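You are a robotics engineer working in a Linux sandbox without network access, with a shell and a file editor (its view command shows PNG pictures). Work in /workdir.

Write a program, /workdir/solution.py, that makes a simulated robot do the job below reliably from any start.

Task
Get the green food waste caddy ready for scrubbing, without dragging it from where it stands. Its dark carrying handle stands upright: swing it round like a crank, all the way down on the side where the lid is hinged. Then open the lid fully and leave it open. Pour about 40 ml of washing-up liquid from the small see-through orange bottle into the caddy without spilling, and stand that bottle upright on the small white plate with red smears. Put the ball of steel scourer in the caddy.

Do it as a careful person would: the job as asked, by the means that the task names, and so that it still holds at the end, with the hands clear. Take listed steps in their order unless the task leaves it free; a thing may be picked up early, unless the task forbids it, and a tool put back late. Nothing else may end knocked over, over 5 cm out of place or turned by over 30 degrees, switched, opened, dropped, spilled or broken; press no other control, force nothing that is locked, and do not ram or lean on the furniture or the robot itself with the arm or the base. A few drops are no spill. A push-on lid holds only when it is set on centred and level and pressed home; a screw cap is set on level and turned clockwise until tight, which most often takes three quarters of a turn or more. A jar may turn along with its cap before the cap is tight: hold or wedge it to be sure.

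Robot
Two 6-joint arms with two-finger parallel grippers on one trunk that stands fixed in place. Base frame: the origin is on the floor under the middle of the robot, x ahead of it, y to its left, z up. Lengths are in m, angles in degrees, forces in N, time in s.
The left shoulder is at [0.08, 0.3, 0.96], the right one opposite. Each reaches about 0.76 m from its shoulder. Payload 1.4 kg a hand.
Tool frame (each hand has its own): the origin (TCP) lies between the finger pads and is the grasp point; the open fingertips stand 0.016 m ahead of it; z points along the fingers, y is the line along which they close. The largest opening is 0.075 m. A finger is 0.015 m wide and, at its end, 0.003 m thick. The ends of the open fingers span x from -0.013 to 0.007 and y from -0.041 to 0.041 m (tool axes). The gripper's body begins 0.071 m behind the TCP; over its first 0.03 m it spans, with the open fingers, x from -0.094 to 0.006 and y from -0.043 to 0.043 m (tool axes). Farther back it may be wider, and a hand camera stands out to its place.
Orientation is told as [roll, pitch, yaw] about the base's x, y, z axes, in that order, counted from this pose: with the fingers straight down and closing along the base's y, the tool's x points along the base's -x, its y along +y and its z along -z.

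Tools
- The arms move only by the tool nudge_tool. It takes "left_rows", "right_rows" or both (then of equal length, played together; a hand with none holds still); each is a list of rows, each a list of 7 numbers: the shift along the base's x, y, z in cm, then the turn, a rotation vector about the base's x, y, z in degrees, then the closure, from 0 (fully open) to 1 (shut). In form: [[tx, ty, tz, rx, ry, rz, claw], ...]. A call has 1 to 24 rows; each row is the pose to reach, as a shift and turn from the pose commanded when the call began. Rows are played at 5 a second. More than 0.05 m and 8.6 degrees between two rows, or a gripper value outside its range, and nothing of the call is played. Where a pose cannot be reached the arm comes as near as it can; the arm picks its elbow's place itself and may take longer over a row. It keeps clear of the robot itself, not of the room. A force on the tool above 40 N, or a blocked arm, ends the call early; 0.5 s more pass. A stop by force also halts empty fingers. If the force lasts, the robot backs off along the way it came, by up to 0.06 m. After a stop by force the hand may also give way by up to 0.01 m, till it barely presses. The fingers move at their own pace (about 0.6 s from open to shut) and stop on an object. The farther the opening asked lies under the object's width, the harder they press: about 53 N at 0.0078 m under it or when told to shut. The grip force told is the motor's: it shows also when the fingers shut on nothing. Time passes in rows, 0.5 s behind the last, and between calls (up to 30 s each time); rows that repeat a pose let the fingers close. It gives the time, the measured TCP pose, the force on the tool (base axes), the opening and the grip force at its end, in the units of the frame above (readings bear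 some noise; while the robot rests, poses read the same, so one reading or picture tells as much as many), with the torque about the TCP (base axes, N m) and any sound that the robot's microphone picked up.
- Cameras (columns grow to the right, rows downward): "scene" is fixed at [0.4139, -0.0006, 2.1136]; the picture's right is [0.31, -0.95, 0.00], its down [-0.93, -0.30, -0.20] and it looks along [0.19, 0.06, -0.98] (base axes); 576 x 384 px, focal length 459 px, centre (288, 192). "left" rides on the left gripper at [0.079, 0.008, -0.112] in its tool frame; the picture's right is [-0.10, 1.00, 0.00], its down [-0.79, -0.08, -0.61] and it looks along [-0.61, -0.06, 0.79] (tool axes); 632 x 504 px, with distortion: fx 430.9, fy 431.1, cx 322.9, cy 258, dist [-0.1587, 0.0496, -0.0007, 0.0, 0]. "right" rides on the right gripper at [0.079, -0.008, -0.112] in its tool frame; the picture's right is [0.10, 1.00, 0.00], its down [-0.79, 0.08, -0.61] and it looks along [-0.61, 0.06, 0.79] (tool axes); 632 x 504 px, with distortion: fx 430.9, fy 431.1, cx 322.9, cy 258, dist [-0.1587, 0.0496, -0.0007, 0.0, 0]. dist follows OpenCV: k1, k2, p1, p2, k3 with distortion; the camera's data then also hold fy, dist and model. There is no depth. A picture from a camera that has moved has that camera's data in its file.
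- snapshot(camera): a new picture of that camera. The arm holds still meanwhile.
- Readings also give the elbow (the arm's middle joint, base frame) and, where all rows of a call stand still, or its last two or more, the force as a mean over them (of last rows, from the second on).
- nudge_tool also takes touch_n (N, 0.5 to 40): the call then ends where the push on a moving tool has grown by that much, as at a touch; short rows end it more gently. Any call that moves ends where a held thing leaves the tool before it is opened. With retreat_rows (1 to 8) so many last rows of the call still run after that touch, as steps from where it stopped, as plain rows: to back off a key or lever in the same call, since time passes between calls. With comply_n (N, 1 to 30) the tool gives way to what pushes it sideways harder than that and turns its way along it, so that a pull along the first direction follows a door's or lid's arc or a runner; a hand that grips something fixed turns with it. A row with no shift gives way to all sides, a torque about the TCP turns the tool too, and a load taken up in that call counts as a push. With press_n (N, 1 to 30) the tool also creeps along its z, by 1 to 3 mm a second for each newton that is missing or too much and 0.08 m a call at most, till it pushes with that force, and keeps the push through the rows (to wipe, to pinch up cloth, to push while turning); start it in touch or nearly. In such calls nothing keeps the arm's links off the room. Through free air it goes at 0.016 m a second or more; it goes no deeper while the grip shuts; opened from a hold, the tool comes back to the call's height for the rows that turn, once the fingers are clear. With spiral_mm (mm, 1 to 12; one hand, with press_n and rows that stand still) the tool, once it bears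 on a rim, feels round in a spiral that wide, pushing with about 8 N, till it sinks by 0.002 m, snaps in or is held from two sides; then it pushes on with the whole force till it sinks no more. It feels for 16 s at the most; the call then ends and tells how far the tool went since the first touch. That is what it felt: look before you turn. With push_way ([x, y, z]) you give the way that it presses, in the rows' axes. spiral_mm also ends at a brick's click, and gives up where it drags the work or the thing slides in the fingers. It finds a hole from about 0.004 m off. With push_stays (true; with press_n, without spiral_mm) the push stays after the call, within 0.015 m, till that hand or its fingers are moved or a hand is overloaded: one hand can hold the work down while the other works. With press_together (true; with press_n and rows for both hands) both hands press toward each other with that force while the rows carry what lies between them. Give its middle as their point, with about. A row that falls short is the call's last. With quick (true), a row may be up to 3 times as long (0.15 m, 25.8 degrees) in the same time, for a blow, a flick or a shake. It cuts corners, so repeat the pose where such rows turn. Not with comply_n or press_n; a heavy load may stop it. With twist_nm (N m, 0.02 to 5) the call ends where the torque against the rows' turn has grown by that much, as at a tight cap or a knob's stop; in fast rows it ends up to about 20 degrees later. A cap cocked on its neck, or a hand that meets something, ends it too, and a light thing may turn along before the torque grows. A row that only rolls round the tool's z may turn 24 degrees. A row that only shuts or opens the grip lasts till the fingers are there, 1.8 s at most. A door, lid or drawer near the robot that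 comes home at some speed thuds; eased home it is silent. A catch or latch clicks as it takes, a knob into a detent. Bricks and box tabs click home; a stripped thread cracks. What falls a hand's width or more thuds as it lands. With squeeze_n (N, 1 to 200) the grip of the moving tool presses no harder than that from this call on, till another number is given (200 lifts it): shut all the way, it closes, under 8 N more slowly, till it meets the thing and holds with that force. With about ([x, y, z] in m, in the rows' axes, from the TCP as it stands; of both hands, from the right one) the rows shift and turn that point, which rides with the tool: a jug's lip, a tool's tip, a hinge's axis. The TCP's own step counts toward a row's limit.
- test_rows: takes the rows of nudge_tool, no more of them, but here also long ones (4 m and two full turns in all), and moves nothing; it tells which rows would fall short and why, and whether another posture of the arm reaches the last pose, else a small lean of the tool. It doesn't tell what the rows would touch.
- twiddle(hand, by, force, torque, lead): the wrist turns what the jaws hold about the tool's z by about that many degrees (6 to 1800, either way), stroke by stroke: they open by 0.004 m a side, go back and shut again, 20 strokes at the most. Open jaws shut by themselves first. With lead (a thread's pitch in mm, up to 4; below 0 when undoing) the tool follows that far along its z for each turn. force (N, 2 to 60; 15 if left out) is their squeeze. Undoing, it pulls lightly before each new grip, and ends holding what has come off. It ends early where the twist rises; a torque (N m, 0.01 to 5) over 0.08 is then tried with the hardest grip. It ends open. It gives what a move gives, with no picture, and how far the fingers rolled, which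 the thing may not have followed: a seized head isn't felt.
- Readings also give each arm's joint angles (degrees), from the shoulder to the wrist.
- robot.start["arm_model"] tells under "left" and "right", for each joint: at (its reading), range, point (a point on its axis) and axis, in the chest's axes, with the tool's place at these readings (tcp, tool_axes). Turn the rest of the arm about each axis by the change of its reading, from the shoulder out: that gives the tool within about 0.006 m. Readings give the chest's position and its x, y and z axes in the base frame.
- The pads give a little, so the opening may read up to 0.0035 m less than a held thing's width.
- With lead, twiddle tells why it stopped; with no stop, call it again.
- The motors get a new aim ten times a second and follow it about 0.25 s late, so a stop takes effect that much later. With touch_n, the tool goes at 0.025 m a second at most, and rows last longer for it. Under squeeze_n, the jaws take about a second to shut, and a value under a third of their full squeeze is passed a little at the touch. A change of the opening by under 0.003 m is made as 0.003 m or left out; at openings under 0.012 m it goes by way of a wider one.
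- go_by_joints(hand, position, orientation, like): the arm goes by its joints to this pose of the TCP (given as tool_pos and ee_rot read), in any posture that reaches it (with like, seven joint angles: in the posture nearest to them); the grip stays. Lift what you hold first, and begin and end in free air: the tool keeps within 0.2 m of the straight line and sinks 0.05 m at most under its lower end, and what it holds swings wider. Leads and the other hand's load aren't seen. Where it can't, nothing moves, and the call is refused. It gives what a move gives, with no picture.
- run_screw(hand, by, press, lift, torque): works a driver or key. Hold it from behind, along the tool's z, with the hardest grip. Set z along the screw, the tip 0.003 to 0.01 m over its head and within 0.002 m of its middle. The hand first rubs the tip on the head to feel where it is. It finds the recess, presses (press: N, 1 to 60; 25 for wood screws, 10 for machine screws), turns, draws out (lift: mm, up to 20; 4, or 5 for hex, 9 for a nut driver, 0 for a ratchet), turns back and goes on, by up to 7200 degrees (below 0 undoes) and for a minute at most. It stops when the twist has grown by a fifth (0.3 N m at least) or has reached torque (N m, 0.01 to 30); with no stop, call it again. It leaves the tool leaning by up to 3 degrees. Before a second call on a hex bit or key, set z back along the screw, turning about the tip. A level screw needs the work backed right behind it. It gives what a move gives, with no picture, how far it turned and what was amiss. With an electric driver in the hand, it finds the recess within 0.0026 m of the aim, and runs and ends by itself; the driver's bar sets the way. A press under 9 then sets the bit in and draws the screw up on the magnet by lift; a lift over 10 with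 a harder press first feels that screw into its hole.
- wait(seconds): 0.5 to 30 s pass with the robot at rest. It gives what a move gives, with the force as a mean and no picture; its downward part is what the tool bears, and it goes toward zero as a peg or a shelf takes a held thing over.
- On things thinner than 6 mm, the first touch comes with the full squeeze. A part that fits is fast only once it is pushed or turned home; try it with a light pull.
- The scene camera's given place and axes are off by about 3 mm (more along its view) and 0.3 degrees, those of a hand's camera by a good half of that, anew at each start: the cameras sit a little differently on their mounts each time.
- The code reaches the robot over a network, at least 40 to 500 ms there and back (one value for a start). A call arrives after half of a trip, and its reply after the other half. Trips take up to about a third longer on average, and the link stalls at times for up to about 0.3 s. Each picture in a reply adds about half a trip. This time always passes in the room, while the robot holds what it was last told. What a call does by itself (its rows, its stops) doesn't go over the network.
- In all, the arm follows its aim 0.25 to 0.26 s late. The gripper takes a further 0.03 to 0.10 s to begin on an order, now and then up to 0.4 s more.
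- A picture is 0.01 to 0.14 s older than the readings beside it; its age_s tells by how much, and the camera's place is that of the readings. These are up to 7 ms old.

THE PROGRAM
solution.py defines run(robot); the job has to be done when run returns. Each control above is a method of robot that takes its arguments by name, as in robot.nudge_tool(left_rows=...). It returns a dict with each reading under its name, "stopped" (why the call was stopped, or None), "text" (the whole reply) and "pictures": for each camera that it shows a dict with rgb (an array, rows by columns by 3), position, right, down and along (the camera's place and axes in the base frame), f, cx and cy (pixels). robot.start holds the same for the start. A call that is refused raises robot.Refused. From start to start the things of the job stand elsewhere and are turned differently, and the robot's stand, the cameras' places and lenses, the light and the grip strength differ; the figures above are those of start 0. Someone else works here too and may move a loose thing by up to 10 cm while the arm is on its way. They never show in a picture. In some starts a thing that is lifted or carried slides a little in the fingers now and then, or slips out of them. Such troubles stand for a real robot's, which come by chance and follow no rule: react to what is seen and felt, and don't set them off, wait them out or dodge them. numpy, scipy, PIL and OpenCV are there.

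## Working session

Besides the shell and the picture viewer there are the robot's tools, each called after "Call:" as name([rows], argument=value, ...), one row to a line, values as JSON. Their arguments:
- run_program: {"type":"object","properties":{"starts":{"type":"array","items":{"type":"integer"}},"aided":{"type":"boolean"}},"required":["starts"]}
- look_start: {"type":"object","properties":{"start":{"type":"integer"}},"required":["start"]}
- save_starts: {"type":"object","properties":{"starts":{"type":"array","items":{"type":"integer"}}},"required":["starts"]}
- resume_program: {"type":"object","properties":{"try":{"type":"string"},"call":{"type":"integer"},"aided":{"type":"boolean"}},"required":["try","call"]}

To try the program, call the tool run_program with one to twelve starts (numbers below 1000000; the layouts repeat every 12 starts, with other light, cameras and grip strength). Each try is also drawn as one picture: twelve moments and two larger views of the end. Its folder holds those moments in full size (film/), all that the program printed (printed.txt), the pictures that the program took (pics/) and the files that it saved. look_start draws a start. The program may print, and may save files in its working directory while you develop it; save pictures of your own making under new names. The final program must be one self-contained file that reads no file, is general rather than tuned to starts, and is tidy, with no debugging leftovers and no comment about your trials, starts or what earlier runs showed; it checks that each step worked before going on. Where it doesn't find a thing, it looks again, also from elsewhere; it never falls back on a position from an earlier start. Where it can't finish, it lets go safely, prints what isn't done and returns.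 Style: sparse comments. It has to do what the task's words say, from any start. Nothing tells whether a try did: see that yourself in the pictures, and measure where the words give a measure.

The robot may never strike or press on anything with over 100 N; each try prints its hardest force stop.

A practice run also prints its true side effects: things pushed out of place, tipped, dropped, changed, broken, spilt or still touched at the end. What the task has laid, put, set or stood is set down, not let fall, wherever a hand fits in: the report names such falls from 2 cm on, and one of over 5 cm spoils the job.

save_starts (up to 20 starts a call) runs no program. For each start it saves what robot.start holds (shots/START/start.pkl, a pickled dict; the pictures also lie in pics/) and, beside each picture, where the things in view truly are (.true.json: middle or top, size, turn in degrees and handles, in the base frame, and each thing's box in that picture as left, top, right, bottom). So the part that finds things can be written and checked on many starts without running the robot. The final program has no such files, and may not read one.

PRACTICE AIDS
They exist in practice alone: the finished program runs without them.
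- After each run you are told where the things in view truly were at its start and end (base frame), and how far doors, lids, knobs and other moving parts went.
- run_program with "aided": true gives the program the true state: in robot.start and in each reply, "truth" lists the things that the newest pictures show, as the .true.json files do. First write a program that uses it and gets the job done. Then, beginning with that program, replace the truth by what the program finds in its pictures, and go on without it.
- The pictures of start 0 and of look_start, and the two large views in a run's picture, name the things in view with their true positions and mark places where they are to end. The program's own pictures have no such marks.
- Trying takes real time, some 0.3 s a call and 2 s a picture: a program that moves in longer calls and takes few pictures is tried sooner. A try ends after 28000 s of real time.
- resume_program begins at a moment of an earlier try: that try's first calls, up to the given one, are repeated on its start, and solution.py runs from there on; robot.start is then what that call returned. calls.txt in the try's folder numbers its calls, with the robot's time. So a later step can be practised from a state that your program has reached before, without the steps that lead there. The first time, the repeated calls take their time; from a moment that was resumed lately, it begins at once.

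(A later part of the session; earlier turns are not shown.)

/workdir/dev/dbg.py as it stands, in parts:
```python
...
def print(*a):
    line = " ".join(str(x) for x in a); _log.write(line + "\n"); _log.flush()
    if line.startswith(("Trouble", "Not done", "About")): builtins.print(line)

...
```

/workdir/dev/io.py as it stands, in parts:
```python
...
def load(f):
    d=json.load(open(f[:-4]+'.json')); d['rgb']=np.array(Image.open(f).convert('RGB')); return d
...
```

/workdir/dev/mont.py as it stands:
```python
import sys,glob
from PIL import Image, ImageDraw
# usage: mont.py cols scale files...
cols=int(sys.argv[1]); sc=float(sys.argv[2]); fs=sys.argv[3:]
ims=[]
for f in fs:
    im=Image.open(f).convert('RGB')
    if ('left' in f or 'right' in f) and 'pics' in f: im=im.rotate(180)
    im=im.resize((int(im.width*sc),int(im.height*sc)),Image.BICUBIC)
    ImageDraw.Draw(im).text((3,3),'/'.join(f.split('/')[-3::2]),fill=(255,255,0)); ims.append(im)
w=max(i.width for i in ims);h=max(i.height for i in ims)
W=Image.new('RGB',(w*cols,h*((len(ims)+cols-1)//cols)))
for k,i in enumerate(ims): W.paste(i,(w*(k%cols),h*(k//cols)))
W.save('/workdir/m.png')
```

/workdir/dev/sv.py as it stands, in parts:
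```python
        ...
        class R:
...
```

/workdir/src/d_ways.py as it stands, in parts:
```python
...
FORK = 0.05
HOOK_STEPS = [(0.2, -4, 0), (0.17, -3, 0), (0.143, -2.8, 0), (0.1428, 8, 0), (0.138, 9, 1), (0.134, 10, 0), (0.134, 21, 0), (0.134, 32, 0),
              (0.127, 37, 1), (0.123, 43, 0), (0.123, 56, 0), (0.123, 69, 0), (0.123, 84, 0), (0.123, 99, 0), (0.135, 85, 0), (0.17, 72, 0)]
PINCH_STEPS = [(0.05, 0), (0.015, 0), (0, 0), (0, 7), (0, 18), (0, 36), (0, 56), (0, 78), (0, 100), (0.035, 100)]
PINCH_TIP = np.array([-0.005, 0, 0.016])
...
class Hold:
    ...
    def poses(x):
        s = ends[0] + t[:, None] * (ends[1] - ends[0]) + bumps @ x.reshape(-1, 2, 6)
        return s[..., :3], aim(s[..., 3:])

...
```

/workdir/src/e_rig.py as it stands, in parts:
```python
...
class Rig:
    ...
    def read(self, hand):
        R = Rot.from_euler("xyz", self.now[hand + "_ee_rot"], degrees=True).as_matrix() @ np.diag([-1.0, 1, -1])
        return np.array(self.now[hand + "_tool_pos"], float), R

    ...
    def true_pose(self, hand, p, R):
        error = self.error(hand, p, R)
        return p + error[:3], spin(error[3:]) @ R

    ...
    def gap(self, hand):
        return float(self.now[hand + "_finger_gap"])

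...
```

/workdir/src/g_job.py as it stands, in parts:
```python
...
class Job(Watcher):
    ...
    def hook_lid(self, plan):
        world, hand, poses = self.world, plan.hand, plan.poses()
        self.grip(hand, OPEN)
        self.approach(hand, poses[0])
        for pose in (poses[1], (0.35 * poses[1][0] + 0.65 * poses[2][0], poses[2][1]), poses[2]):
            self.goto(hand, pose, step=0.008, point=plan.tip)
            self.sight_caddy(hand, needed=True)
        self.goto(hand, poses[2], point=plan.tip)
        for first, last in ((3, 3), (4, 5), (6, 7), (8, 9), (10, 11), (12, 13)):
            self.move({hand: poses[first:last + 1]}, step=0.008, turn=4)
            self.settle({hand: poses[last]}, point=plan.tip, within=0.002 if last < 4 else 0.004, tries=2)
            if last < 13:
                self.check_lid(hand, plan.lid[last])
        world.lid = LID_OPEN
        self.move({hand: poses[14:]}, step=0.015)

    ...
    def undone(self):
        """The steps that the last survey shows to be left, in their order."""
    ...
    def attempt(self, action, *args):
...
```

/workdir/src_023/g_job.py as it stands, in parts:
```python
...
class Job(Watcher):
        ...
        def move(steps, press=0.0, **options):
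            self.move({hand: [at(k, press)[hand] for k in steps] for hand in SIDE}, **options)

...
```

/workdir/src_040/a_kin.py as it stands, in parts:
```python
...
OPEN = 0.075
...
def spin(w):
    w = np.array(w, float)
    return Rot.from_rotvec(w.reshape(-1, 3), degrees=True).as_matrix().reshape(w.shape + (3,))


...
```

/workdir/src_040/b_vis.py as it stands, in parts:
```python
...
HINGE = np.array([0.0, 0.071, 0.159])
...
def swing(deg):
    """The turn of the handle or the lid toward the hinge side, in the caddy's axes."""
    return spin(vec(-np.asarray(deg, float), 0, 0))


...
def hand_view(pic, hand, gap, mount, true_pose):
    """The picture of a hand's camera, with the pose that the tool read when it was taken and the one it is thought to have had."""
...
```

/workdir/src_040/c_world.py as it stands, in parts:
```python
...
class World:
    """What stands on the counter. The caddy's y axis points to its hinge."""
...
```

View /workdir/m.png

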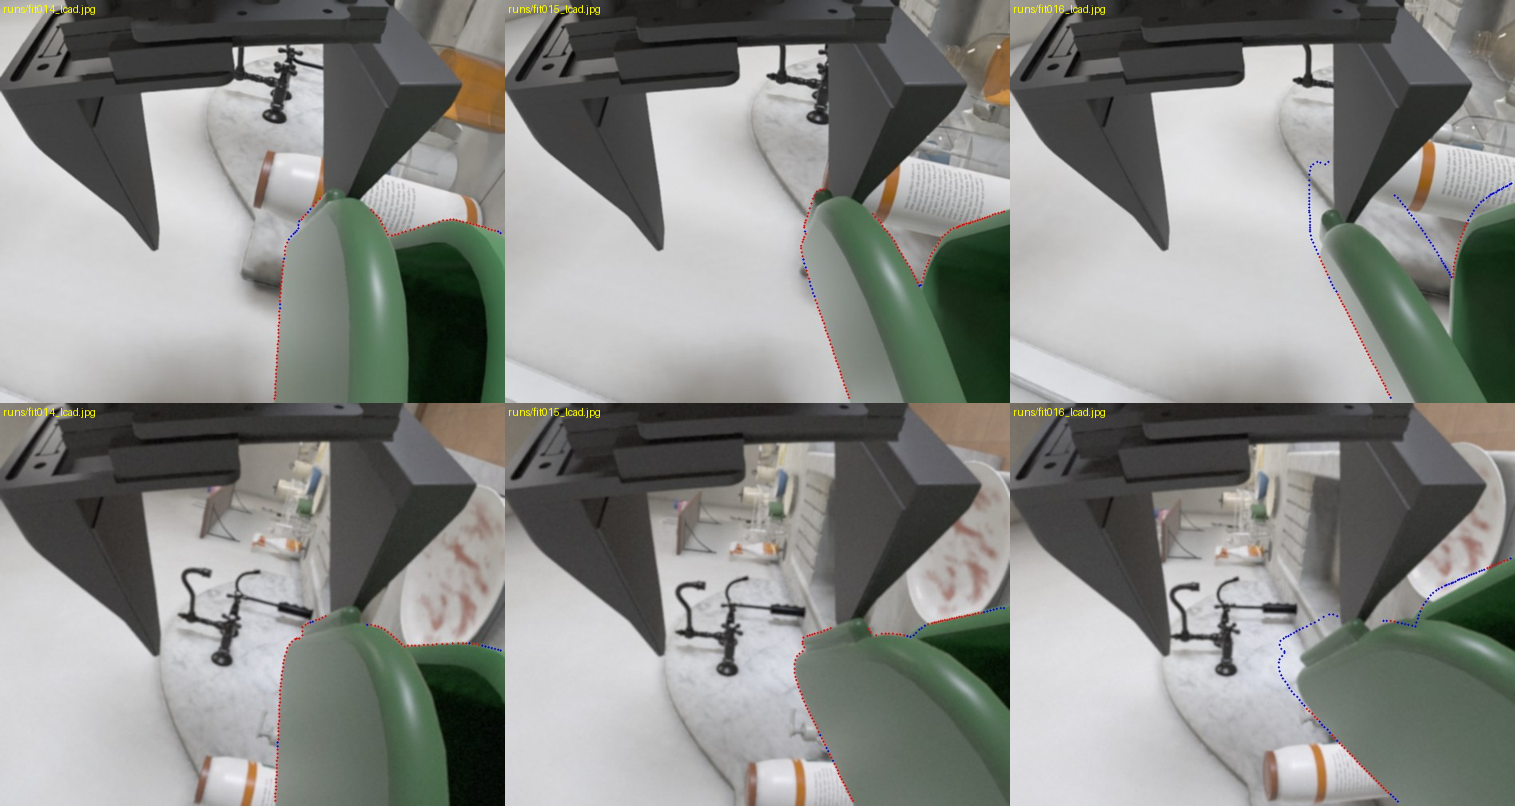

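```bash
cd /workdir && python dev/mont.py 4 0.6 runs/042_start108/fit02[2345]_lcad.jpg runs/042_start114/fit02[2345]_lcad.jpg runs/042_start112/fit01[3456]_*cad.jpg && for s in 108 114; do echo == $s; awk '/snap left #21$/,/snap left #25$/' runs/042_start$s/moves.txt | cut -c1-200; done
```

```text
== 108
70 snap left #21
71 111.5 nudge_tool l n1 cmd [ 629.   91. 1099.] [-13.1   6.1  67.8] read [ 626.   91. 1101.] [-12.7   6.   68. ] F [-1.8, 1.1, -0.1] gap 75.0
72 113.2 nudge_tool l n4 cmd [ 630.   92. 1126.] [-13.1   6.1  67.8] read [ 629.   90. 1114.] [-12.9   7.5  68.4] F [-2.4, 1.2, -2.6] gap 75.0
73 114.5 nudge_tool l n2 cmd [ 628.   93. 1138.] [-13.1   6.1  67.8] read [ 629.   90. 1120.] [-12.9   8.   68.5] F [-1.4, 0.2, -3.6] gap 75.0
74 115.6 nudge_tool l n1 cmd [ 627.   95. 1145.] [-13.1   4.7  67.4] read [ 628.   92. 1132.] [-13.3   6.5  67.9] F [6.9, -3.9, 1.3] gap 75.0
75 snap left #22
76 118.5 nudge_tool l n6 cmd [ 633.  102. 1148.] [-13.1   4.3  66.5] read [ 630.  102. 1147.] [-13.3   4.6  66.8] F [-7.1, 3.1, -2.8] gap 75.0
77 119.8 nudge_tool l n2 cmd [ 635.  101. 1136.] [-13.1   4.3  66.5] read [ 630.  101. 1143.] [-13.3   4.2  66.8] F [2.0, -1.5, 2.5] gap 75.0
78 121.1 nudge_tool l n2 cmd [ 635.  101. 1124.] [-13.1   4.3  66.5] read [ 633.  101. 1128.] [-13.2   4.7  66.9] F [-0.6, -0.2, 0.6] gap 75.0
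79 snap left #23
80 124.2 nudge_tool l n7 cmd [ 646.  122. 1169.] [-12.9   0.3  56. ] read [ 645.  117. 1159.] [-13.3   1.7  56.3] F [2.8, -1.0, -0.8] gap 75.0
81 125.4 nudge_tool l n2 cmd [ 644.  126. 1181.] [-12.9   0.3  56. ] read [ 646.  120. 1165.] [-13.3   2.   56.4] F [-2.4, -1.4, -4.4] gap 75.0
82 126.7 nudge_tool l n2 cmd [ 642.  127. 1193.] [-12.9   0.3  56. ] read [ 646.  122. 1174.] [-13.2   2.4  56.5] F [-3.6, 1.7, -5.0] gap 75.0
83 snap left #24
84 129.8 nudge_tool l n7 cmd [ 657.  148. 1204.] [-12.8  -1.6  50.8] read [ 653.  148. 1204.] [-12.7  -1.6  50.9] F [-8.4, 1.3, -4.9] gap 75.0
85 131.1 nudge_tool l n2 cmd [ 661.  142. 1192.] [-12.8  -1.6  50.8] read [ 657.  144. 1197.] [-12.9  -1.6  50.9] F [-3.9, 1.9, -1.0] gap 75.0
86 132.3 nudge_tool l n2 cmd [ 661.  141. 1182.] [-12.8  -1.6  50.8] read [ 658.  142. 1189.] [-13.   -1.9  50.8] F [0.8, -0.3, 2.3] gap 75.0
87 snap left #25
== 114
77 snap left #21
78 110.1 nudge_tool l n1 cmd [ 566.  -52. 1099.] [-13.8   8.3  69.4] read [ 565.  -54. 1101.] [-14.2   8.2  69.3] F [2.2, -1.2, 3.2] gap 75.0
79 111.0 nudge_tool l n1 cmd [ 567.  -51. 1098.] [-13.8   8.3  69.4] read [ 566.  -53. 1101.] [-14.    8.2  69.3] F [0.0, -0.7, 0.8] gap 75.0
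80 112.0 nudge_tool l n1 cmd [ 566.  -52. 1097.] [-13.8   8.3  69.4] read [ 566.  -52. 1099.] [-14.    8.2  69.3] F [-3.5, 3.4, -1.0] gap 75.0
81 112.9 nudge_tool l n1 cmd [ 565.  -53. 1098.] [-13.8   8.3  69.4] read [ 565.  -54. 1099.] [-14.2   8.1  69.3] F [3.2, -2.1, 0.5] gap 75.0
82 114.5 nudge_tool l n4 cmd [ 566.  -52. 1125.] [-13.8   8.3  69.4] read [ 565.  -54. 1114.] [-14.    9.2  69.9] F [-3.2, 4.9, -3.4] gap 75.0
83 115.6 nudge_tool l n2 cmd [ 568.  -51. 1137.] [-13.8   8.3  69.4] read [ 567.  -52. 1130.] [-14.    8.9  69.7] F [-3.8, 3.0, -3.2] gap 75.0
84 116.6 nudge_tool l n1 cmd [ 567.  -51. 1134.] [-13.8   8.3  69.4] read [ 567.  -53. 1130.] [-14.    8.8  69.6] F [5.8, -6.0, 2.7] gap 75.0
85 snap left #22
86 119.0 nudge_tool l n6 cmd [ 574.  -45. 1137.] [-13.9   8.   69.6] read [ 574.  -51. 1124.] [-14.1   9.6  70. ] F [7.5, -10.0, 2.2] gap 75.0
87 120.0 nudge_tool l n1 cmd [ 575.  -40. 1143.] [-13.9   8.   69.6] read [ 575.  -47. 1131.] [-14.3   9.1  69.6] F [0.7, -2.0, -2.1] gap 75.0
88 snap left #23
89 122.9 nudge_tool l n7 cmd [ 586.  -28. 1190.] [-14.2   5.1  71.1] read [ 586.  -31. 1181.] [-14.2   6.2  71.2] F [7.2, -7.0, 3.4] gap 75.0
90 123.8 nudge_tool l n1 cmd [ 585.  -31. 1187.] [-14.2   5.1  71.1] read [ 585.  -32. 1180.] [-14.2   6.3  71.2] F [1.2, -1.8, 0.2] gap 75.0
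91 snap left #24
92 126.7 nudge_tool l n7 cmd [ 601.  -15. 1200.] [-14.3   3.6  71.8] read [ 602.  -22. 1186.] [-14.8   5.2  72.1] F [5.4, -5.7, 3.1] gap 75.0
93 127.6 nudge_tool l n1 cmd [ 601.  -11. 1204.] [-14.3   3.6  71.8] read [ 603.  -18. 1190.] [-14.7   4.9  71.9] F [9.9, -8.1, 3.2] gap 75.0
94 snap left #25
```

View /workdir/m.png

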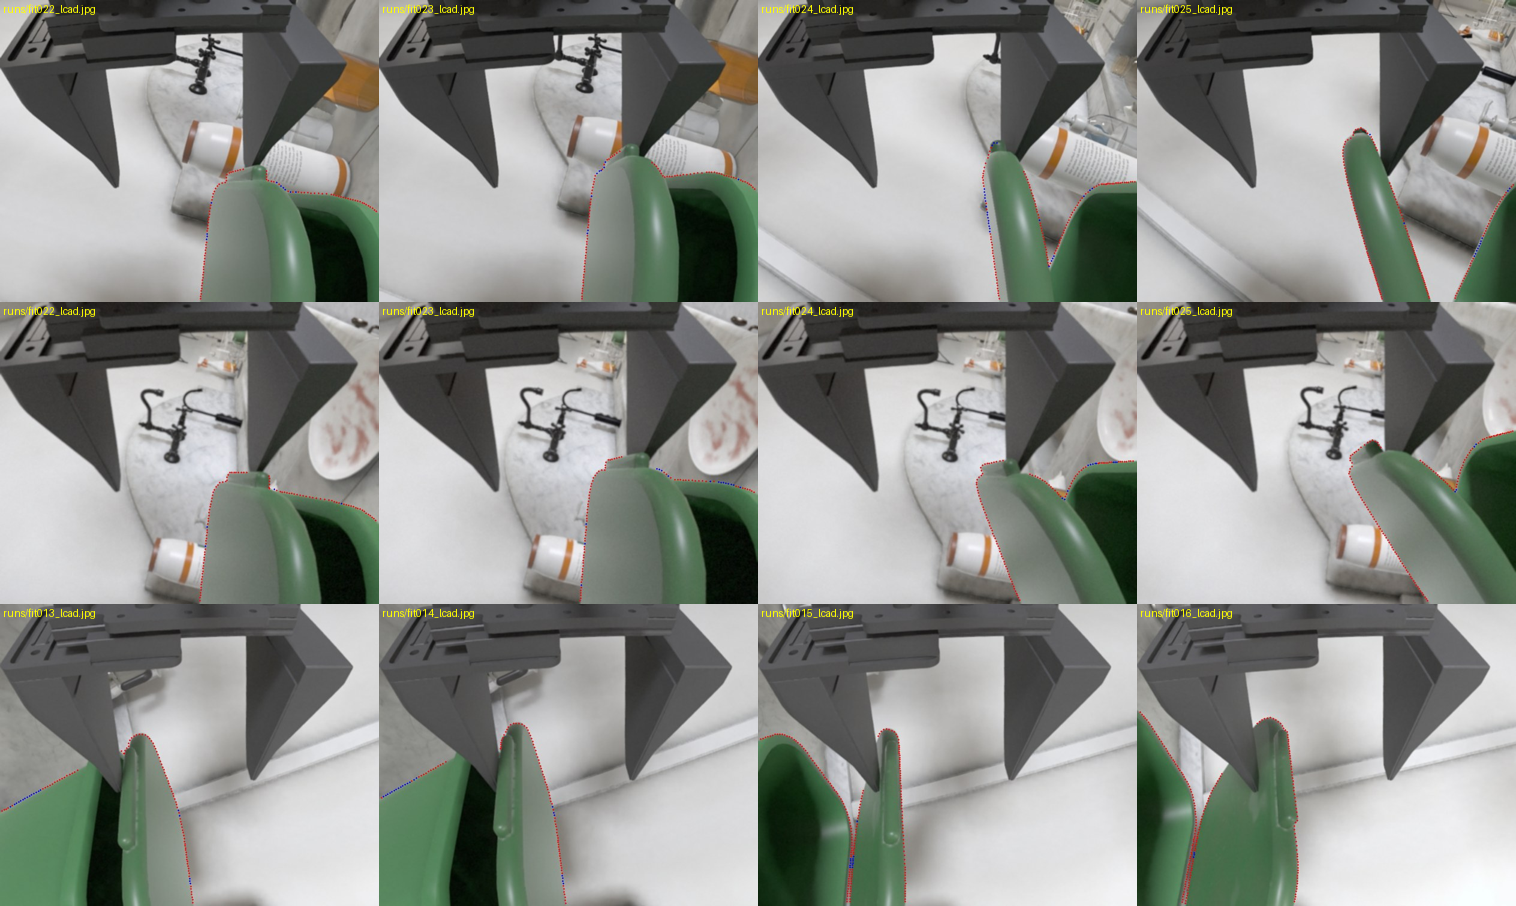

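```bash
cd /workdir && cat t12.py | head -20; ls runs/042_start108/pics | head -5; ls runs/042_start108/pics | wc -l; cat runs/042_start108/pics/*_left.json | head -c 900; echo; sed -n 1,12p runs/042_start108/calls.txt | cut -c1-160; head -c 1200 t7.py
```

```text
import glob,re,ast,sys,numpy as np
for f in sorted(glob.glob(sys.argv[1]+'/log.txt')):
    last={}; out=[]
    for l in open(f):
        d={}
        if 'glance' in l: d=ast.literal_eval(l.split('glance')[1].strip())
        m=re.search(r'survey sup \S+ cad \[(.*?)\]',l)
        if m: d={'cad':[round(float(x)) for x in m[1].split()]}
        for k,v in d.items():
            if k in last and np.linalg.norm(np.subtract(v,last[k]))>12 and not (k=='bot' and np.linalg.norm(np.subtract(v,last.get('pla',0)))<30): out.append('%s %s>%s'%(k,last[k],v))
            last[k]=v
    if out: print(f[5:-8],'; '.join(out))
000_left.json
000_left.png
000_right.json
000_right.png
000_scene.json
120
{"position": [0.2268, 0.3087, 0.9987], "right": [0.0968, 0.9952, 0.0078], "down": [0.7851, -0.0812, 0.6141], "along": [0.6118, -0.0533, -0.7892], "f": 430.9, "cx": 322.9, "cy": 258.0, "fy": 431.1, "dist": [-0.1587, 0.0496, -0.0007, 0.0, 0], "model": "radial", "age_s": 0.04}{"position": [0.1214, 0.364, 1.1584], "right": [0.4849, 0.8718, 0.0687], "down": [0.1179, -0.143, 0.9827], "along": [0.8666, -0.4684, -0.1722], "f": 430.9, "cx": 322.9, "cy": 258.0, "fy": 431.1, "dist": [-0.1587, 0.0496, -0.0007, 0.0, 0], "model": "radial", "age_s": 0.037}{"position": [0.4575, 0.2979, 1.0722], "right": [0.5621, 0.8147, -0.1424], "down": [-0.3352, 0.3818, 0.8613], "along": [0.756, -0.4364, 0.4878], "f": 430.9, "cx": 322.9, "cy": 258.0, "fy": 431.1, "dist": [-0.1587, 0.0496, -0.0007, 0.0, 0], "model": "radial", "age_s": 0.038}{"position": [0.485, 0.2754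, 1.0712], "right": [0.5816, 0.7994, -0.1507], "down
1 2.9 s nudge_tool
2 3.3 s snapshot
3 5.8 s snapshot
4 6.5 s snapshot
5 10.0 s nudge_tool
6 12.9 s nudge_tool
7 13.3 s snapshot
8 15.1 s nudge_tool
9 16.2 s nudge_tool
10 16.6 s snapshot
11 18.3 s nudge_tool
12 20.1 s nudge_tool
__name__ = 'x'
exec(open('/workdir/dev/sv.py').read())
np.set_printoptions(precision=3)
st = pickle.load(open('runs/040_start96/states.pkl', 'rb'))
d, w, h0 = pickle.loads(st[160]); W = World(); W.__dict__.update(w); h1=pickle.loads(st[183])[2]
H0,H1=Hold(*h0['left']),Hold(*h1['left'])
p=pour_plan(W,'left',H0,50,82); print(p.x,p.lack,p.cost)
q=pour_plan(W,'left',H1,50,82,p.x); print(q.lack,q.cost,reach('left',q.p,q.R)[0])
q=pour_plan(W,'left',H1,50,82); print(q.x,q.lack,q.cost,reach('left',q.p,q.R)[0])
class Rb: start=None
j=Job.__new__(Job); j.__dict__.update(pickle.loads(st[193])[0]); j.holds={'left':H1}
for dz in (0,.01,.02,.03,.04):
    P,R=q.p[0]+[.03,0,dz],q.R[0]
    r0=reach; c=j.command_for('left',P,R); reach=lambda *a:(9,)+r0(*a)[1:]; c0=j.command_for('left',P,R); reach=r0
    print(reach('left',*c0)[0].round(1),reach('left',*c)[0].round(1),1e3*(c[0]+c[1]@H1.lip-c0[0]-c0[1]@H1.lip),rotvec(c[1]@c0[1].T))
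```

```bash
cd /workdir && cat dev/sv.py | head -20; ls runs/042_start108/pics | sed -n '20,40p' | tr '\n' ' '; grep -n "snap" runs/042_start108/moves.txt | sed -n '1,20p' | tr '\n' ';'
```

```text
import sys, re, glob, pickle, json, os, time
exec(''.join(open(f).read() for f in sorted(glob.glob('/workdir/src/*.py'))))
from PIL import Image
np.set_printoptions(suppress=True, precision=1, linewidth=200)
def loadpic(f):
    d = json.load(open(f[:-4] + '.json')); d['rgb'] = np.array(Image.open(f).convert('RGB')); return d
def cases(run, kind='cad'):
    D = '/workdir/runs/%s/' % run; states = pickle.load(open(D + 'states.pkl', 'rb')); gap = {'left': .075, 'right': .075}
    pics = [f for f in sorted(glob.glob(D + 'pics/*.png')) if not os.path.basename(f).startswith('000')]; k = 0
    for l in open(D + 'moves.txt'):
        for h, g in re.findall(r' ([lr]) n\d+ cmd.*? gap ([\d.]+)', l): gap['left' if h == 'l' else 'right'] = float(g) / 1000
        m = re.match(r'(\d+) snap (\w+) #(\d+)', l)
        if not m: continue
        f = pics[k]; k += 1; cam = m.group(2); assert cam in f, (f, l)
        if not glob.glob(D + 'fit%03d_%s*' % (int(m.group(3)), cam[0] + kind if cam != 'scene' else kind)): continue
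        j = Job.__new__(Job); d, w, h = pickle.loads(states[int(m.group(1))]); j.__dict__.update(d); j.world = World(); j.world.__dict__.update(w)
        j.holds = {a: Hold(v[0], v[1], None if v[2] is False else v[2]) for a, v in h.items()}; pic = loadpic(f)
        class R:
            def snapshot(self, camera): return {'pictures': {camera: pic}}
        j.robot = R(); j.now = {a + '_finger_gap': g for a, g in gap.items()}
019_left.png 026_scene.json 026_scene.png 030_left.json 030_left.png 036_left.json 036_left.png 039_left.json 039_left.png 045_left.json 045_left.png 053_left.json 053_left.png 057_left.json 057_left.png 059_left.json 059_left.png 063_left.json 063_left.png 065_scene.json 065_scene.png 2:2 snap scene #1;3:3 snap left #1;4:4 snap right #2;7:7 snap left #4;10:10 snap left #5;13:13 snap left #6;16:16 snap left #7;21:21 snap scene #8;24:24 snap left #9;29:29 snap left #10;31:31 snap left #11;36:36 snap left #12;43:43 snap left #13;46:46 snap left #14;48:48 snap left #15;51:51 snap left #16;53:53 snap scene #17;56:56 snap scene #17;59:59 snap left #18;64:64 snap left #19;
```

```bash
cd /workdir && sed -n 21,40p dev/sv.py; cat > t13.py <<'E'
__name__ = 'x'
exec(open('/workdir/dev/sv.py').read())
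# where the fingertip corners were in the lid's frame at each check of a hook
for D in sorted(sum((glob.glob('runs/%s' % a) for a in sys.argv[1:]), [])):
    states = pickle.load(open(D + '/states.pkl', 'rb'))
    log = {int(m[1]): m for m in (re.match(r'#(\d+) t\d+ ([lr]) cad (\w+) sup (\S+) .* x \[(.*?)\] own \[(.*?)\]', l) for l in open(D + '/log.txt')) if m}
    pics = [f for f in sorted(glob.glob(D + '/pics/*.png')) if not os.path.basename(f).startswith('000')]; k = 0; gap = {}; out = []
    for l in open(D + '/moves.txt'):
        for h, g in re.findall(r' ([lr]) n\d+ cmd.*? gap ([\d.]+)', l): gap['left' if h == 'l' else 'right'] = float(g) / 1000
        m = re.match(r'(\d+) snap (\w+) #(\d+)', l)
        if not m: continue
        f = pics[k]; k += 1; cam = m[2]; n = int(m[3])
        if n not in log or cam == 'scene' or gap.get(cam, 0) < 0.07: continue
        own = np.array(log[n][6].split(), float); x = np.array(log[n][5].split(), float) * [1e-3, 1e-3, 1e-3, 1, 1, 1]
        d, w, h = pickle.loads(states[int(m[1])])
        if own[0] < 85 or own[1] > 90 or w['lid'] > 90: continue
        j = Job.__new__(Job); j.__dict__.update(d); j.world = W = World(); W.__dict__.update(w)
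        pic = json.load(open(f[:-4] + '.json')); pic['rgb'] = np.zeros((8, 8, 3))
        v = hand_view(pic, cam, gap[cam], j.mount[cam], lambda *pose: j.true_pose(cam, *pose)); p, R = v.tool
        T = spin(x[3:]); o, A = p + x[:3] + T @ (W.origin - p), T @ W.axes
        lower = -np.sign(R[2, 1]); tips = np.array([[a, lower * OPEN / 2, 0.016] for a in (0.0065, -0.005)])
        loc = ((p + tips @ R.T - o) @ A - HINGE) @ swing(own[1]); t = loc[np.argmax(loc[:, 1])] * 1e3
        if -t[1] > 150 or -t[1] < 100: continue
        face = (-lower * R[:, 1]) @ A; yaw = np.degrees(np.arctan2(R[:, 2] @ A[:, 0], R[:, 2] @ A[:, 1]))
        if own[1] < 1: out.append('\n   yaw %3.0f slope %2.0f cant %3.0f |' % (yaw, np.degrees(np.arctan2(face[1], face[2])), np.degrees(np.arcsin(face[0]))))
        if own[1] < 50: out.append('%2.0f°%s x%3.0f r%3.0f z%4.1f (%2.0f) |' % (own[1], '' if log[n][3] == 'ok' else '!', t[0], -t[1], t[2], 1e3 * np.linalg.norm(x[:2])))
    if out: print(D[5:].replace('_start', ' '), 'L%d' % (int(D.split('start')[1]) % 12), *out)
E
python t13.py '038*' '039*' '040*' '042*' | awk 'NR==1||1' | tr -d '\n' | sed 's/\(0[34][0-9] [0-9]* L\)/\n\1/g' | sort -t L -k2 -n | cut -c1-330
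```

```text
        if cam != 'scene':
            rd = hand_view(pic, cam, gap[cam], 0, lambda *p: p).read; j.read = lambda hand, rd=rd: rd
        yield int(m.group(3)), cam, j, f
_b = best; last = [None]
def best(fits):
    last[0] = _b(fits); return last[0]
if __name__ == '__main__':
    for run in sys.argv[1:]:
        out = []
        for n, cam, j, f in cases(run):
            w = j.world; fresh = cam not in j.sighted
            r = j.sight_caddy(cam, handle=10 if 1 < abs(w.handle) < 85 else 1, lid=6 if 1 < w.lid < 100 else 0, needed=False); ft = last[0]
            out.append('%d%s:%d%s' % (n, '*' * fresh, 100 * ft.support, '' if r else '!') + ('(%d)' % len(ft.hits) if len(ft.hits) < 80 else ''))
        print(run, ' '.join(out))

038 72 L0    yaw  66 slope 20 cant  -2 |  0° x  1 r143 z-8.8 ( 1) | 10° x -0 r146 z-0.4 ( 1) | 11° x  3 r136 z-1.9 ( 2) | 34° x  0 r138 z-0.3 ( 1) | 43° x -2 r123 z 0.0 ( 1) |
039 84 L0    yaw  61 slope 21 cant  -3 |  0° x  0 r145 z-4.4 ( 1) |  9° x  0 r145 z 0.5 ( 1) | 12° x  1 r135 z-2.6 ( 2) | 33° x  1 r136 z-1.4 ( 2) | 44° x  2 r121 z-1.7 ( 2) |
040 96 L0    yaw  63 slope 20 cant  -5 |  0° x  0 r142 z-9.0 ( 2) |  9° x -0 r143 z-1.4 ( 1) | 12° x  1 r136 z-2.6 ( 2) | 34° x -1 r136 z-0.2 ( 2) | 42°! x -2 r122 z-1.5 ( 2) |    yaw  68 slope 21 cant  -6 |  0° x -0 r143 z-11.0 ( 0) |  9° x  1 r144 z-1.1 ( 2) | 12° x  2 r135 z-2.3 ( 2) | 32° x  0 r135 z-0.5 ( 1) | 40° x -1 r123
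042 108 L0    yaw  66 slope 20 cant  -3 |  0° x  1 r144 z-9.1 ( 1) |  8° x -1 r144 z-0.4 ( 1) | 12° x  1 r135 z-2.1 ( 1) | 32° x -1 r133 z-0.2 ( 1) | 40°! x -3 r123 z 4.8 ( 2) |    yaw  61 slope 20 cant  -2 |  0° x  1 r144 z-5.8 ( 1) | 10° x  2 r144 z 0.5 ( 1) | 11° x  2 r135 z-2.1 ( 1) | 32° x  1 r133 z-0.5 ( 1) | 44° x  4 r126
038 73 L1    yaw -57 slope 21 cant  -5 |  0° x -0 r143 z-6.1 ( 0) | 10° x -1 r144 z-0.3 ( 0) | 11° x -2 r133 z-2.0 ( 1) | 33° x -2 r133 z 0.2 ( 3) | 45° x -2 r125 z 0.1 ( 2) |
039 85 L1    yaw -49 slope 21 cant  -4 |  0° x -1 r142 z-6.3 ( 1) |  9° x -1 r144 z-0.4 ( 1) | 12° x  1 r138 z-1.0 ( 2) | 33° x -1 r138 z-0.4 ( 1) | 45° x  0 r126 z-0.2 ( 1) |
040 97 L1    yaw -48 slope 21 cant  -4 |  0° x -3 r142 z-5.6 ( 0) | 10° x -2 r143 z-0.8 ( 1) | 12° x -1 r134 z-1.6 ( 2) | 33° x -3 r134 z-0.4 ( 1) | 45° x -2 r127 z-0.4 ( 1) |
042 109 L1    yaw -48 slope 20 cant  -1 |  0° x -1 r142 z-4.7 ( 1) |  8° x  1 r143 z-0.2 ( 1) | 11° x  1 r134 z-1.6 ( 1) | 32° x -2 r133 z 0.2 ( 1) | 44° x -1 r125 z-0.1 ( 1) |
038 76 L4    yaw -55 slope 22 cant   5 |  0° x -0 r144 z-8.4 ( 0) |  8° x -1 r143 z-0.9 ( 1) | 11° x -0 r135 z-2.9 ( 1) | 32° x -0 r133 z-0.7 ( 2) | 43° x -0 r124 z-0.4 ( 0) |
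039 88 L4    yaw -65 slope 20 cant   4 |  0° x -0 r143 z-7.7 ( 1) |  9° x  1 r143 z-1.8 ( 0) | 10° x  0 r134 z-3.5 ( 1) | 34° x  1 r135 z-1.0 ( 1) | 44° x  2 r120 z-0.7 ( 1) |
040 100 L4    yaw  -4 slope 20 cant   3 |  0° x -1 r142 z-6.5 ( 1) | 10° x  0 r144 z-1.0 ( 0) | 10° x -4 r138 z-0.6 ( 5) | 31° x  0 r135 z 1.9 ( 2) | 38° x -1 r123 z 7.9 ( 3) |
042 112 L4    yaw -13 slope 18 cant   1 |  0° x -1 r142 z-4.0 ( 1) |  8° x -1 r143 z-0.3 ( 0) | 11° x -0 r133 z-2.1 ( 2) | 34° x -2 r134 z 0.1 ( 1) | 45° x  2 r123 z-0.0 ( 3) |
038 77 L5    yaw -57 slope 21 cant  -1 |  0° x  1 r144 z-6.8 ( 2) |  9° x  2 r143 z-1.9 ( 1) | 11° x  1 r133 z-3.9 ( 0) | 35° x  2 r136 z-0.9 ( 2) | 43° x  4 r123 z-0.5 ( 3) |
039 89 L5    yaw -46 slope 19 cant  -1 |  0° x -1 r144 z-4.3 ( 0) |  8° x -1 r144 z 0.2 ( 0) | 11° x -1 r136 z-1.2 ( 0) | 34° x  2 r133 z-0.8 ( 2) | 43° x  2 r123 z-0.3 ( 1) |
040 101 L5    yaw -44 slope 20 cant  -1 |  0° x -0 r143 z-5.0 ( 1) |  8° x -1 r143 z-0.9 ( 0) | 13° x -1 r133 z-1.2 ( 2) | 34° x  0 r134 z-0.6 ( 2) | 43° x  0 r121 z-0.2 ( 2) |
042 113 L5    yaw -55 slope 18 cant  -2 |  0° x -0 r144 z-5.5 ( 0) |  8° x  0 r143 z-1.3 ( 1) | 12° x -1 r134 z-1.9 ( 0) | 33° x  2 r134 z-0.7 ( 3) | 44° x  4 r122 z-0.1 ( 6) |
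038 78 L6    yaw  57 slope 21 cant   2 |  0° x  2 r142 z-5.9 ( 1) | 11° x -1 r144 z-0.7 ( 1) | 11° x  1 r134 z-3.3 ( 0) | 33° x -1 r131 z-0.7 ( 2) | 42° x -2 r119 z-0.3 ( 2) |
039 90 L6    yaw  58 slope 19 cant  -2 |  0° x -0 r142 z-8.2 ( 1) |  8° x  1 r144 z 0.1 ( 1) | 11° x  2 r134 z-1.3 ( 1) | 33° x  1 r133 z-0.2 ( 1) | 44° x  3 r123 z-0.4 ( 0) |
040 102 L6    yaw  54 slope 19 cant  -6 |  0° x  1 r142 z-5.7 ( 1) |  8° x  2 r142 z-0.3 ( 1) | 11° x  2 r135 z-1.2 ( 1) | 32° x  2 r135 z-0.3 ( 2) | 45° x  3 r125 z-0.6 ( 3) |
042 114 L6    yaw  62 slope 20 cant  -3 |  0° x -1 r144 z-7.1 ( 1) |  8° x -1 r143 z-0.4 ( 1) | 12° x  1 r138 z-1.0 ( 1) | 30° x -1 r141 z 0.6 ( 7) | 45°! x -3 r131 z-6.8 ( 7) |    yaw  59 slope 20 cant  -2 |  0° x -2 r143 z-3.6 ( 1) |  9° x -2 r144 z 0.0 ( 0) | 11° x -1 r135 z-1.4 ( 1) | 34° x -3 r135 z-0.6 ( 0) | 44° x -3 r123
038 80 L8    yaw  56 slope 20 cant  -5 |  0° x-13 r143 z-9.3 ( 0) |  8° x-12 r142 z-1.3 ( 0) |  9° x-12 r134 z-2.4 ( 0) | 31° x-12 r132 z-0.4 ( 0) | 43° x-13 r122 z 0.0 ( 2) |
039 92 L8    yaw  58 slope 19 cant  -3 |  0° x -1 r144 z-8.4 ( 2) |  7° x -1 r142 z-1.0 ( 1) | 10° x -1 r134 z-2.2 ( 2) | 31° x -2 r131 z-0.0 ( 3) | 44° x -2 r119 z-0.1 ( 3) |
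040 104 L8    yaw  60 slope 20 cant  -4 |  0° x-12 r142 z-8.5 ( 1) |  8° x-11 r143 z-1.1 ( 1) | 10° x-12 r134 z-2.5 ( 1) | 31° x-11 r134 z-0.2 ( 0) | 42° x-11 r123 z 0.9 ( 3) |
042 116 L8    yaw  60 slope 19 cant  -4 |  0° x-12 r142 z-9.7 ( 1) |  6° x-10 r142 z-1.4 ( 0) | 10° x -9 r134 z-2.0 ( 1) | 32° x -9 r135 z 0.0 ( 1) | 43° x-11 r122 z-0.3 ( 1) |
038 81 L9    yaw -55 slope 21 cant  -0 |  0° x  2 r141 z-7.3 ( 1) |  9° x  2 r142 z-1.3 ( 1) | 11° x  2 r136 z-2.1 ( 1) | 33° x  2 r133 z-0.5 ( 1) | 43° x  2 r124 z-0.0 ( 1) |
039 93 L9    yaw -52 slope 22 cant   3 |  0° x -0 r145 z-5.8 ( 1) | 10° x -1 r143 z-1.1 ( 1) | 12° x -1 r134 z-3.1 ( 2) | 33° x -1 r136 z-0.1 ( 0) | 43° x -1 r120 z 0.1 ( 2) |
040 105 L9    yaw -52 slope 18 cant  -4 |  0° x  1 r142 z-6.2 ( 2) |  9° x  0 r144 z-0.9 ( 0) | 10° x  0 r136 z-1.3 ( 2) | 32° x -1 r134 z-0.6 ( 1) | 43° x  2 r123 z-0.3 ( 1) |
042 117 L9    yaw -55 slope 19 cant  -4 |  0° x  0 r144 z-5.0 ( 0) | 11° x  2 r145 z-0.7 ( 1) | 12° x  2 r134 z-2.7 ( 1) | 32° x  4 r132 z-0.9 ( 1) | 45° x  4 r124 z-0.4 ( 4) |
038 82 L10    yaw -46 slope 21 cant   4 |  0° x  1 r143 z-5.5 ( 0) |  9° x -0 r144 z-0.2 ( 1) | 10° x -1 r137 z-2.7 ( 2) | 32° x -1 r132 z-0.1 ( 2) | 46° x  0 r124 z 0.2 ( 5) |
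039 94 L10    yaw -47 slope 21 cant   4 |  0° x -0 r143 z-5.9 ( 1) |  8° x  1 r144 z-0.4 ( 1) | 12° x -0 r138 z-2.6 ( 3) | 32° x  2 r135 z 1.0 ( 2) | 42° x  0 r125 z 1.2 ( 2) |
040 106 L10    yaw -47 slope 21 cant   4 |  0° x  1 r143 z-5.9 ( 1) |  8° x -0 r144 z-0.2 ( 0) | 11° x -1 r136 z-2.4 ( 1) | 32° x -0 r132 z-0.6 ( 1) | 44° x  1 r122 z 0.3 ( 3) |
042 118 L10    yaw -53 slope 18 cant  -4 |  0° x  0 r142 z-6.0 ( 1) |  9° x -1 r143 z-1.0 ( 1) | 12° x -2 r134 z-1.1 ( 0) | 32° x -1 r133 z-0.4 ( 0) | 44° x  1 r123 z-0.2 ( 3) |
038 83 L11    yaw  29 slope 18 cant   3 |  0° x -0 r144 z-7.9 ( 0) |  7° x  1 r143 z-0.8 ( 0) | 10° x  1 r134 z-2.0 ( 1) | 31° x -2 r132 z-0.3 ( 2) | 43° x -3 r121 z 0.0 ( 1) |
039 95 L11    yaw  35 slope 19 cant   6 |  0° x  1 r142 z-8.7 ( 1) | 10° x -2 r144 z-0.4 ( 0) | 11° x -2 r133 z-2.6 ( 1) | 32° x -3 r130 z-0.2 ( 3) | 43° x -2 r118 z-0.1 ( 2) |
040 107 L11    yaw  45 slope 21 cant  -2 |  0° x  1 r143 z-6.4 ( 1) |  8° x -0 r143 z-0.7 ( 0) | 10° x -0 r134 z-2.7 ( 1) | 30° x -1 r132 z-0.6 ( 2) | 43° x -3 r124 z-0.1 ( 1) |
042 119 L11    yaw  43 slope 19 cant  -0 |  0° x  1 r143 z-8.3 ( 0) |  8° x  0 r143 z-0.6 ( 1) |  9° x  0 r132 z-2.1 ( 3) | 32° x -2 r132 z-0.2 ( 2) | 44° x  2 r122 z-0.2 ( 1) |
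```

```bash
cd /workdir && cp -r src src_042 && python - <<'E'
import re
p='src/d_ways.py'; s=open(p).read()
a=s.index('HOOK_STEPS = '); b=s.index('PINCH_STEPS')
s=s[:a]+'''HOOK_STEPS = [(0.2, -4, 0), (0.17, -3, 0), (0.143, -2.8, 0), (0.1428, 8, 0), (0.136, 9, 1), (0.133, 10, 0), (0.133, 21, 0), (0.133, 32, 0),
              (0.133, 44, 0), (0.133, 56, 0), (0.133, 68, 0), (0.131, 84, 0), (0.129, 99, 0), (0.14, 85, 0), (0.17, 72, 0)]
'''+s[b:]
open(p,'w').write(s)
p='src/g_job.py'; s=open(p).read()
s=s.replace("((3, 3), (4, 5), (6, 7), (8, 9), (10, 11), (12, 13))","((3, 3), (4, 5), (6, 7), (8, 10), (11, 12))")
s=s.replace("within=0.002 if last < 4 else 0.004, tries=2)\n            if last < 13:","within=np.interp(last, [3, 7], [0.002, 0.004]), tries=2)\n            if last < 12:")
s=s.replace("self.move({hand: poses[14:]}, step=0.015)","self.move({hand: poses[13:]}, step=0.015)")
open(p,'w').write(s)
E
cat > dev/r9.py <<'E'

def main(robot):
    job = Job(robot)
    job.attempt(job.rise)
    for _ in range(5):
        job.attempt(job.survey)
        if job.world.lid > 100: break
        job.attempt(job.undone()[0][1])
E
./build.sh dev/r9.py; diff -r src_042 src | head -40; sed -i 's/own\[1\] < 50/own[1] < 80/' t13.py
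```

```text
built
diff -r src_042/d_ways.py src/d_ways.py
7,8c7,8
< HOOK_STEPS = [(0.2, -4, 0), (0.17, -3, 0), (0.143, -2.8, 0), (0.1428, 8, 0), (0.138, 9, 1), (0.134, 10, 0), (0.134, 21, 0), (0.134, 32, 0),
<               (0.127, 37, 1), (0.123, 43, 0), (0.123, 56, 0), (0.123, 69, 0), (0.123, 84, 0), (0.123, 99, 0), (0.135, 85, 0), (0.17, 72, 0)]
---
> HOOK_STEPS = [(0.2, -4, 0), (0.17, -3, 0), (0.143, -2.8, 0), (0.1428, 8, 0), (0.136, 9, 1), (0.133, 10, 0), (0.133, 21, 0), (0.133, 32, 0),
>               (0.133, 44, 0), (0.133, 56, 0), (0.133, 68, 0), (0.131, 84, 0), (0.129, 99, 0), (0.14, 85, 0), (0.17, 72, 0)]
diff -r src_042/g_job.py src/g_job.py
46c46
<         for first, last in ((3, 3), (4, 5), (6, 7), (8, 9), (10, 11), (12, 13)):
---
>         for first, last in ((3, 3), (4, 5), (6, 7), (8, 10), (11, 12)):
48,49c48,49
<             self.settle({hand: poses[last]}, point=plan.tip, within=0.002 if last < 4 else 0.004, tries=2)
<             if last < 13:
---
>             self.settle({hand: poses[last]}, point=plan.tip, within=np.interp(last, [3, 7], [0.002, 0.004]), tries=2)
>             if last < 12:
52c52
<         self.move({hand: poses[14:]}, step=0.015)
---
>         self.move({hand: poses[13:]}, step=0.015)
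```

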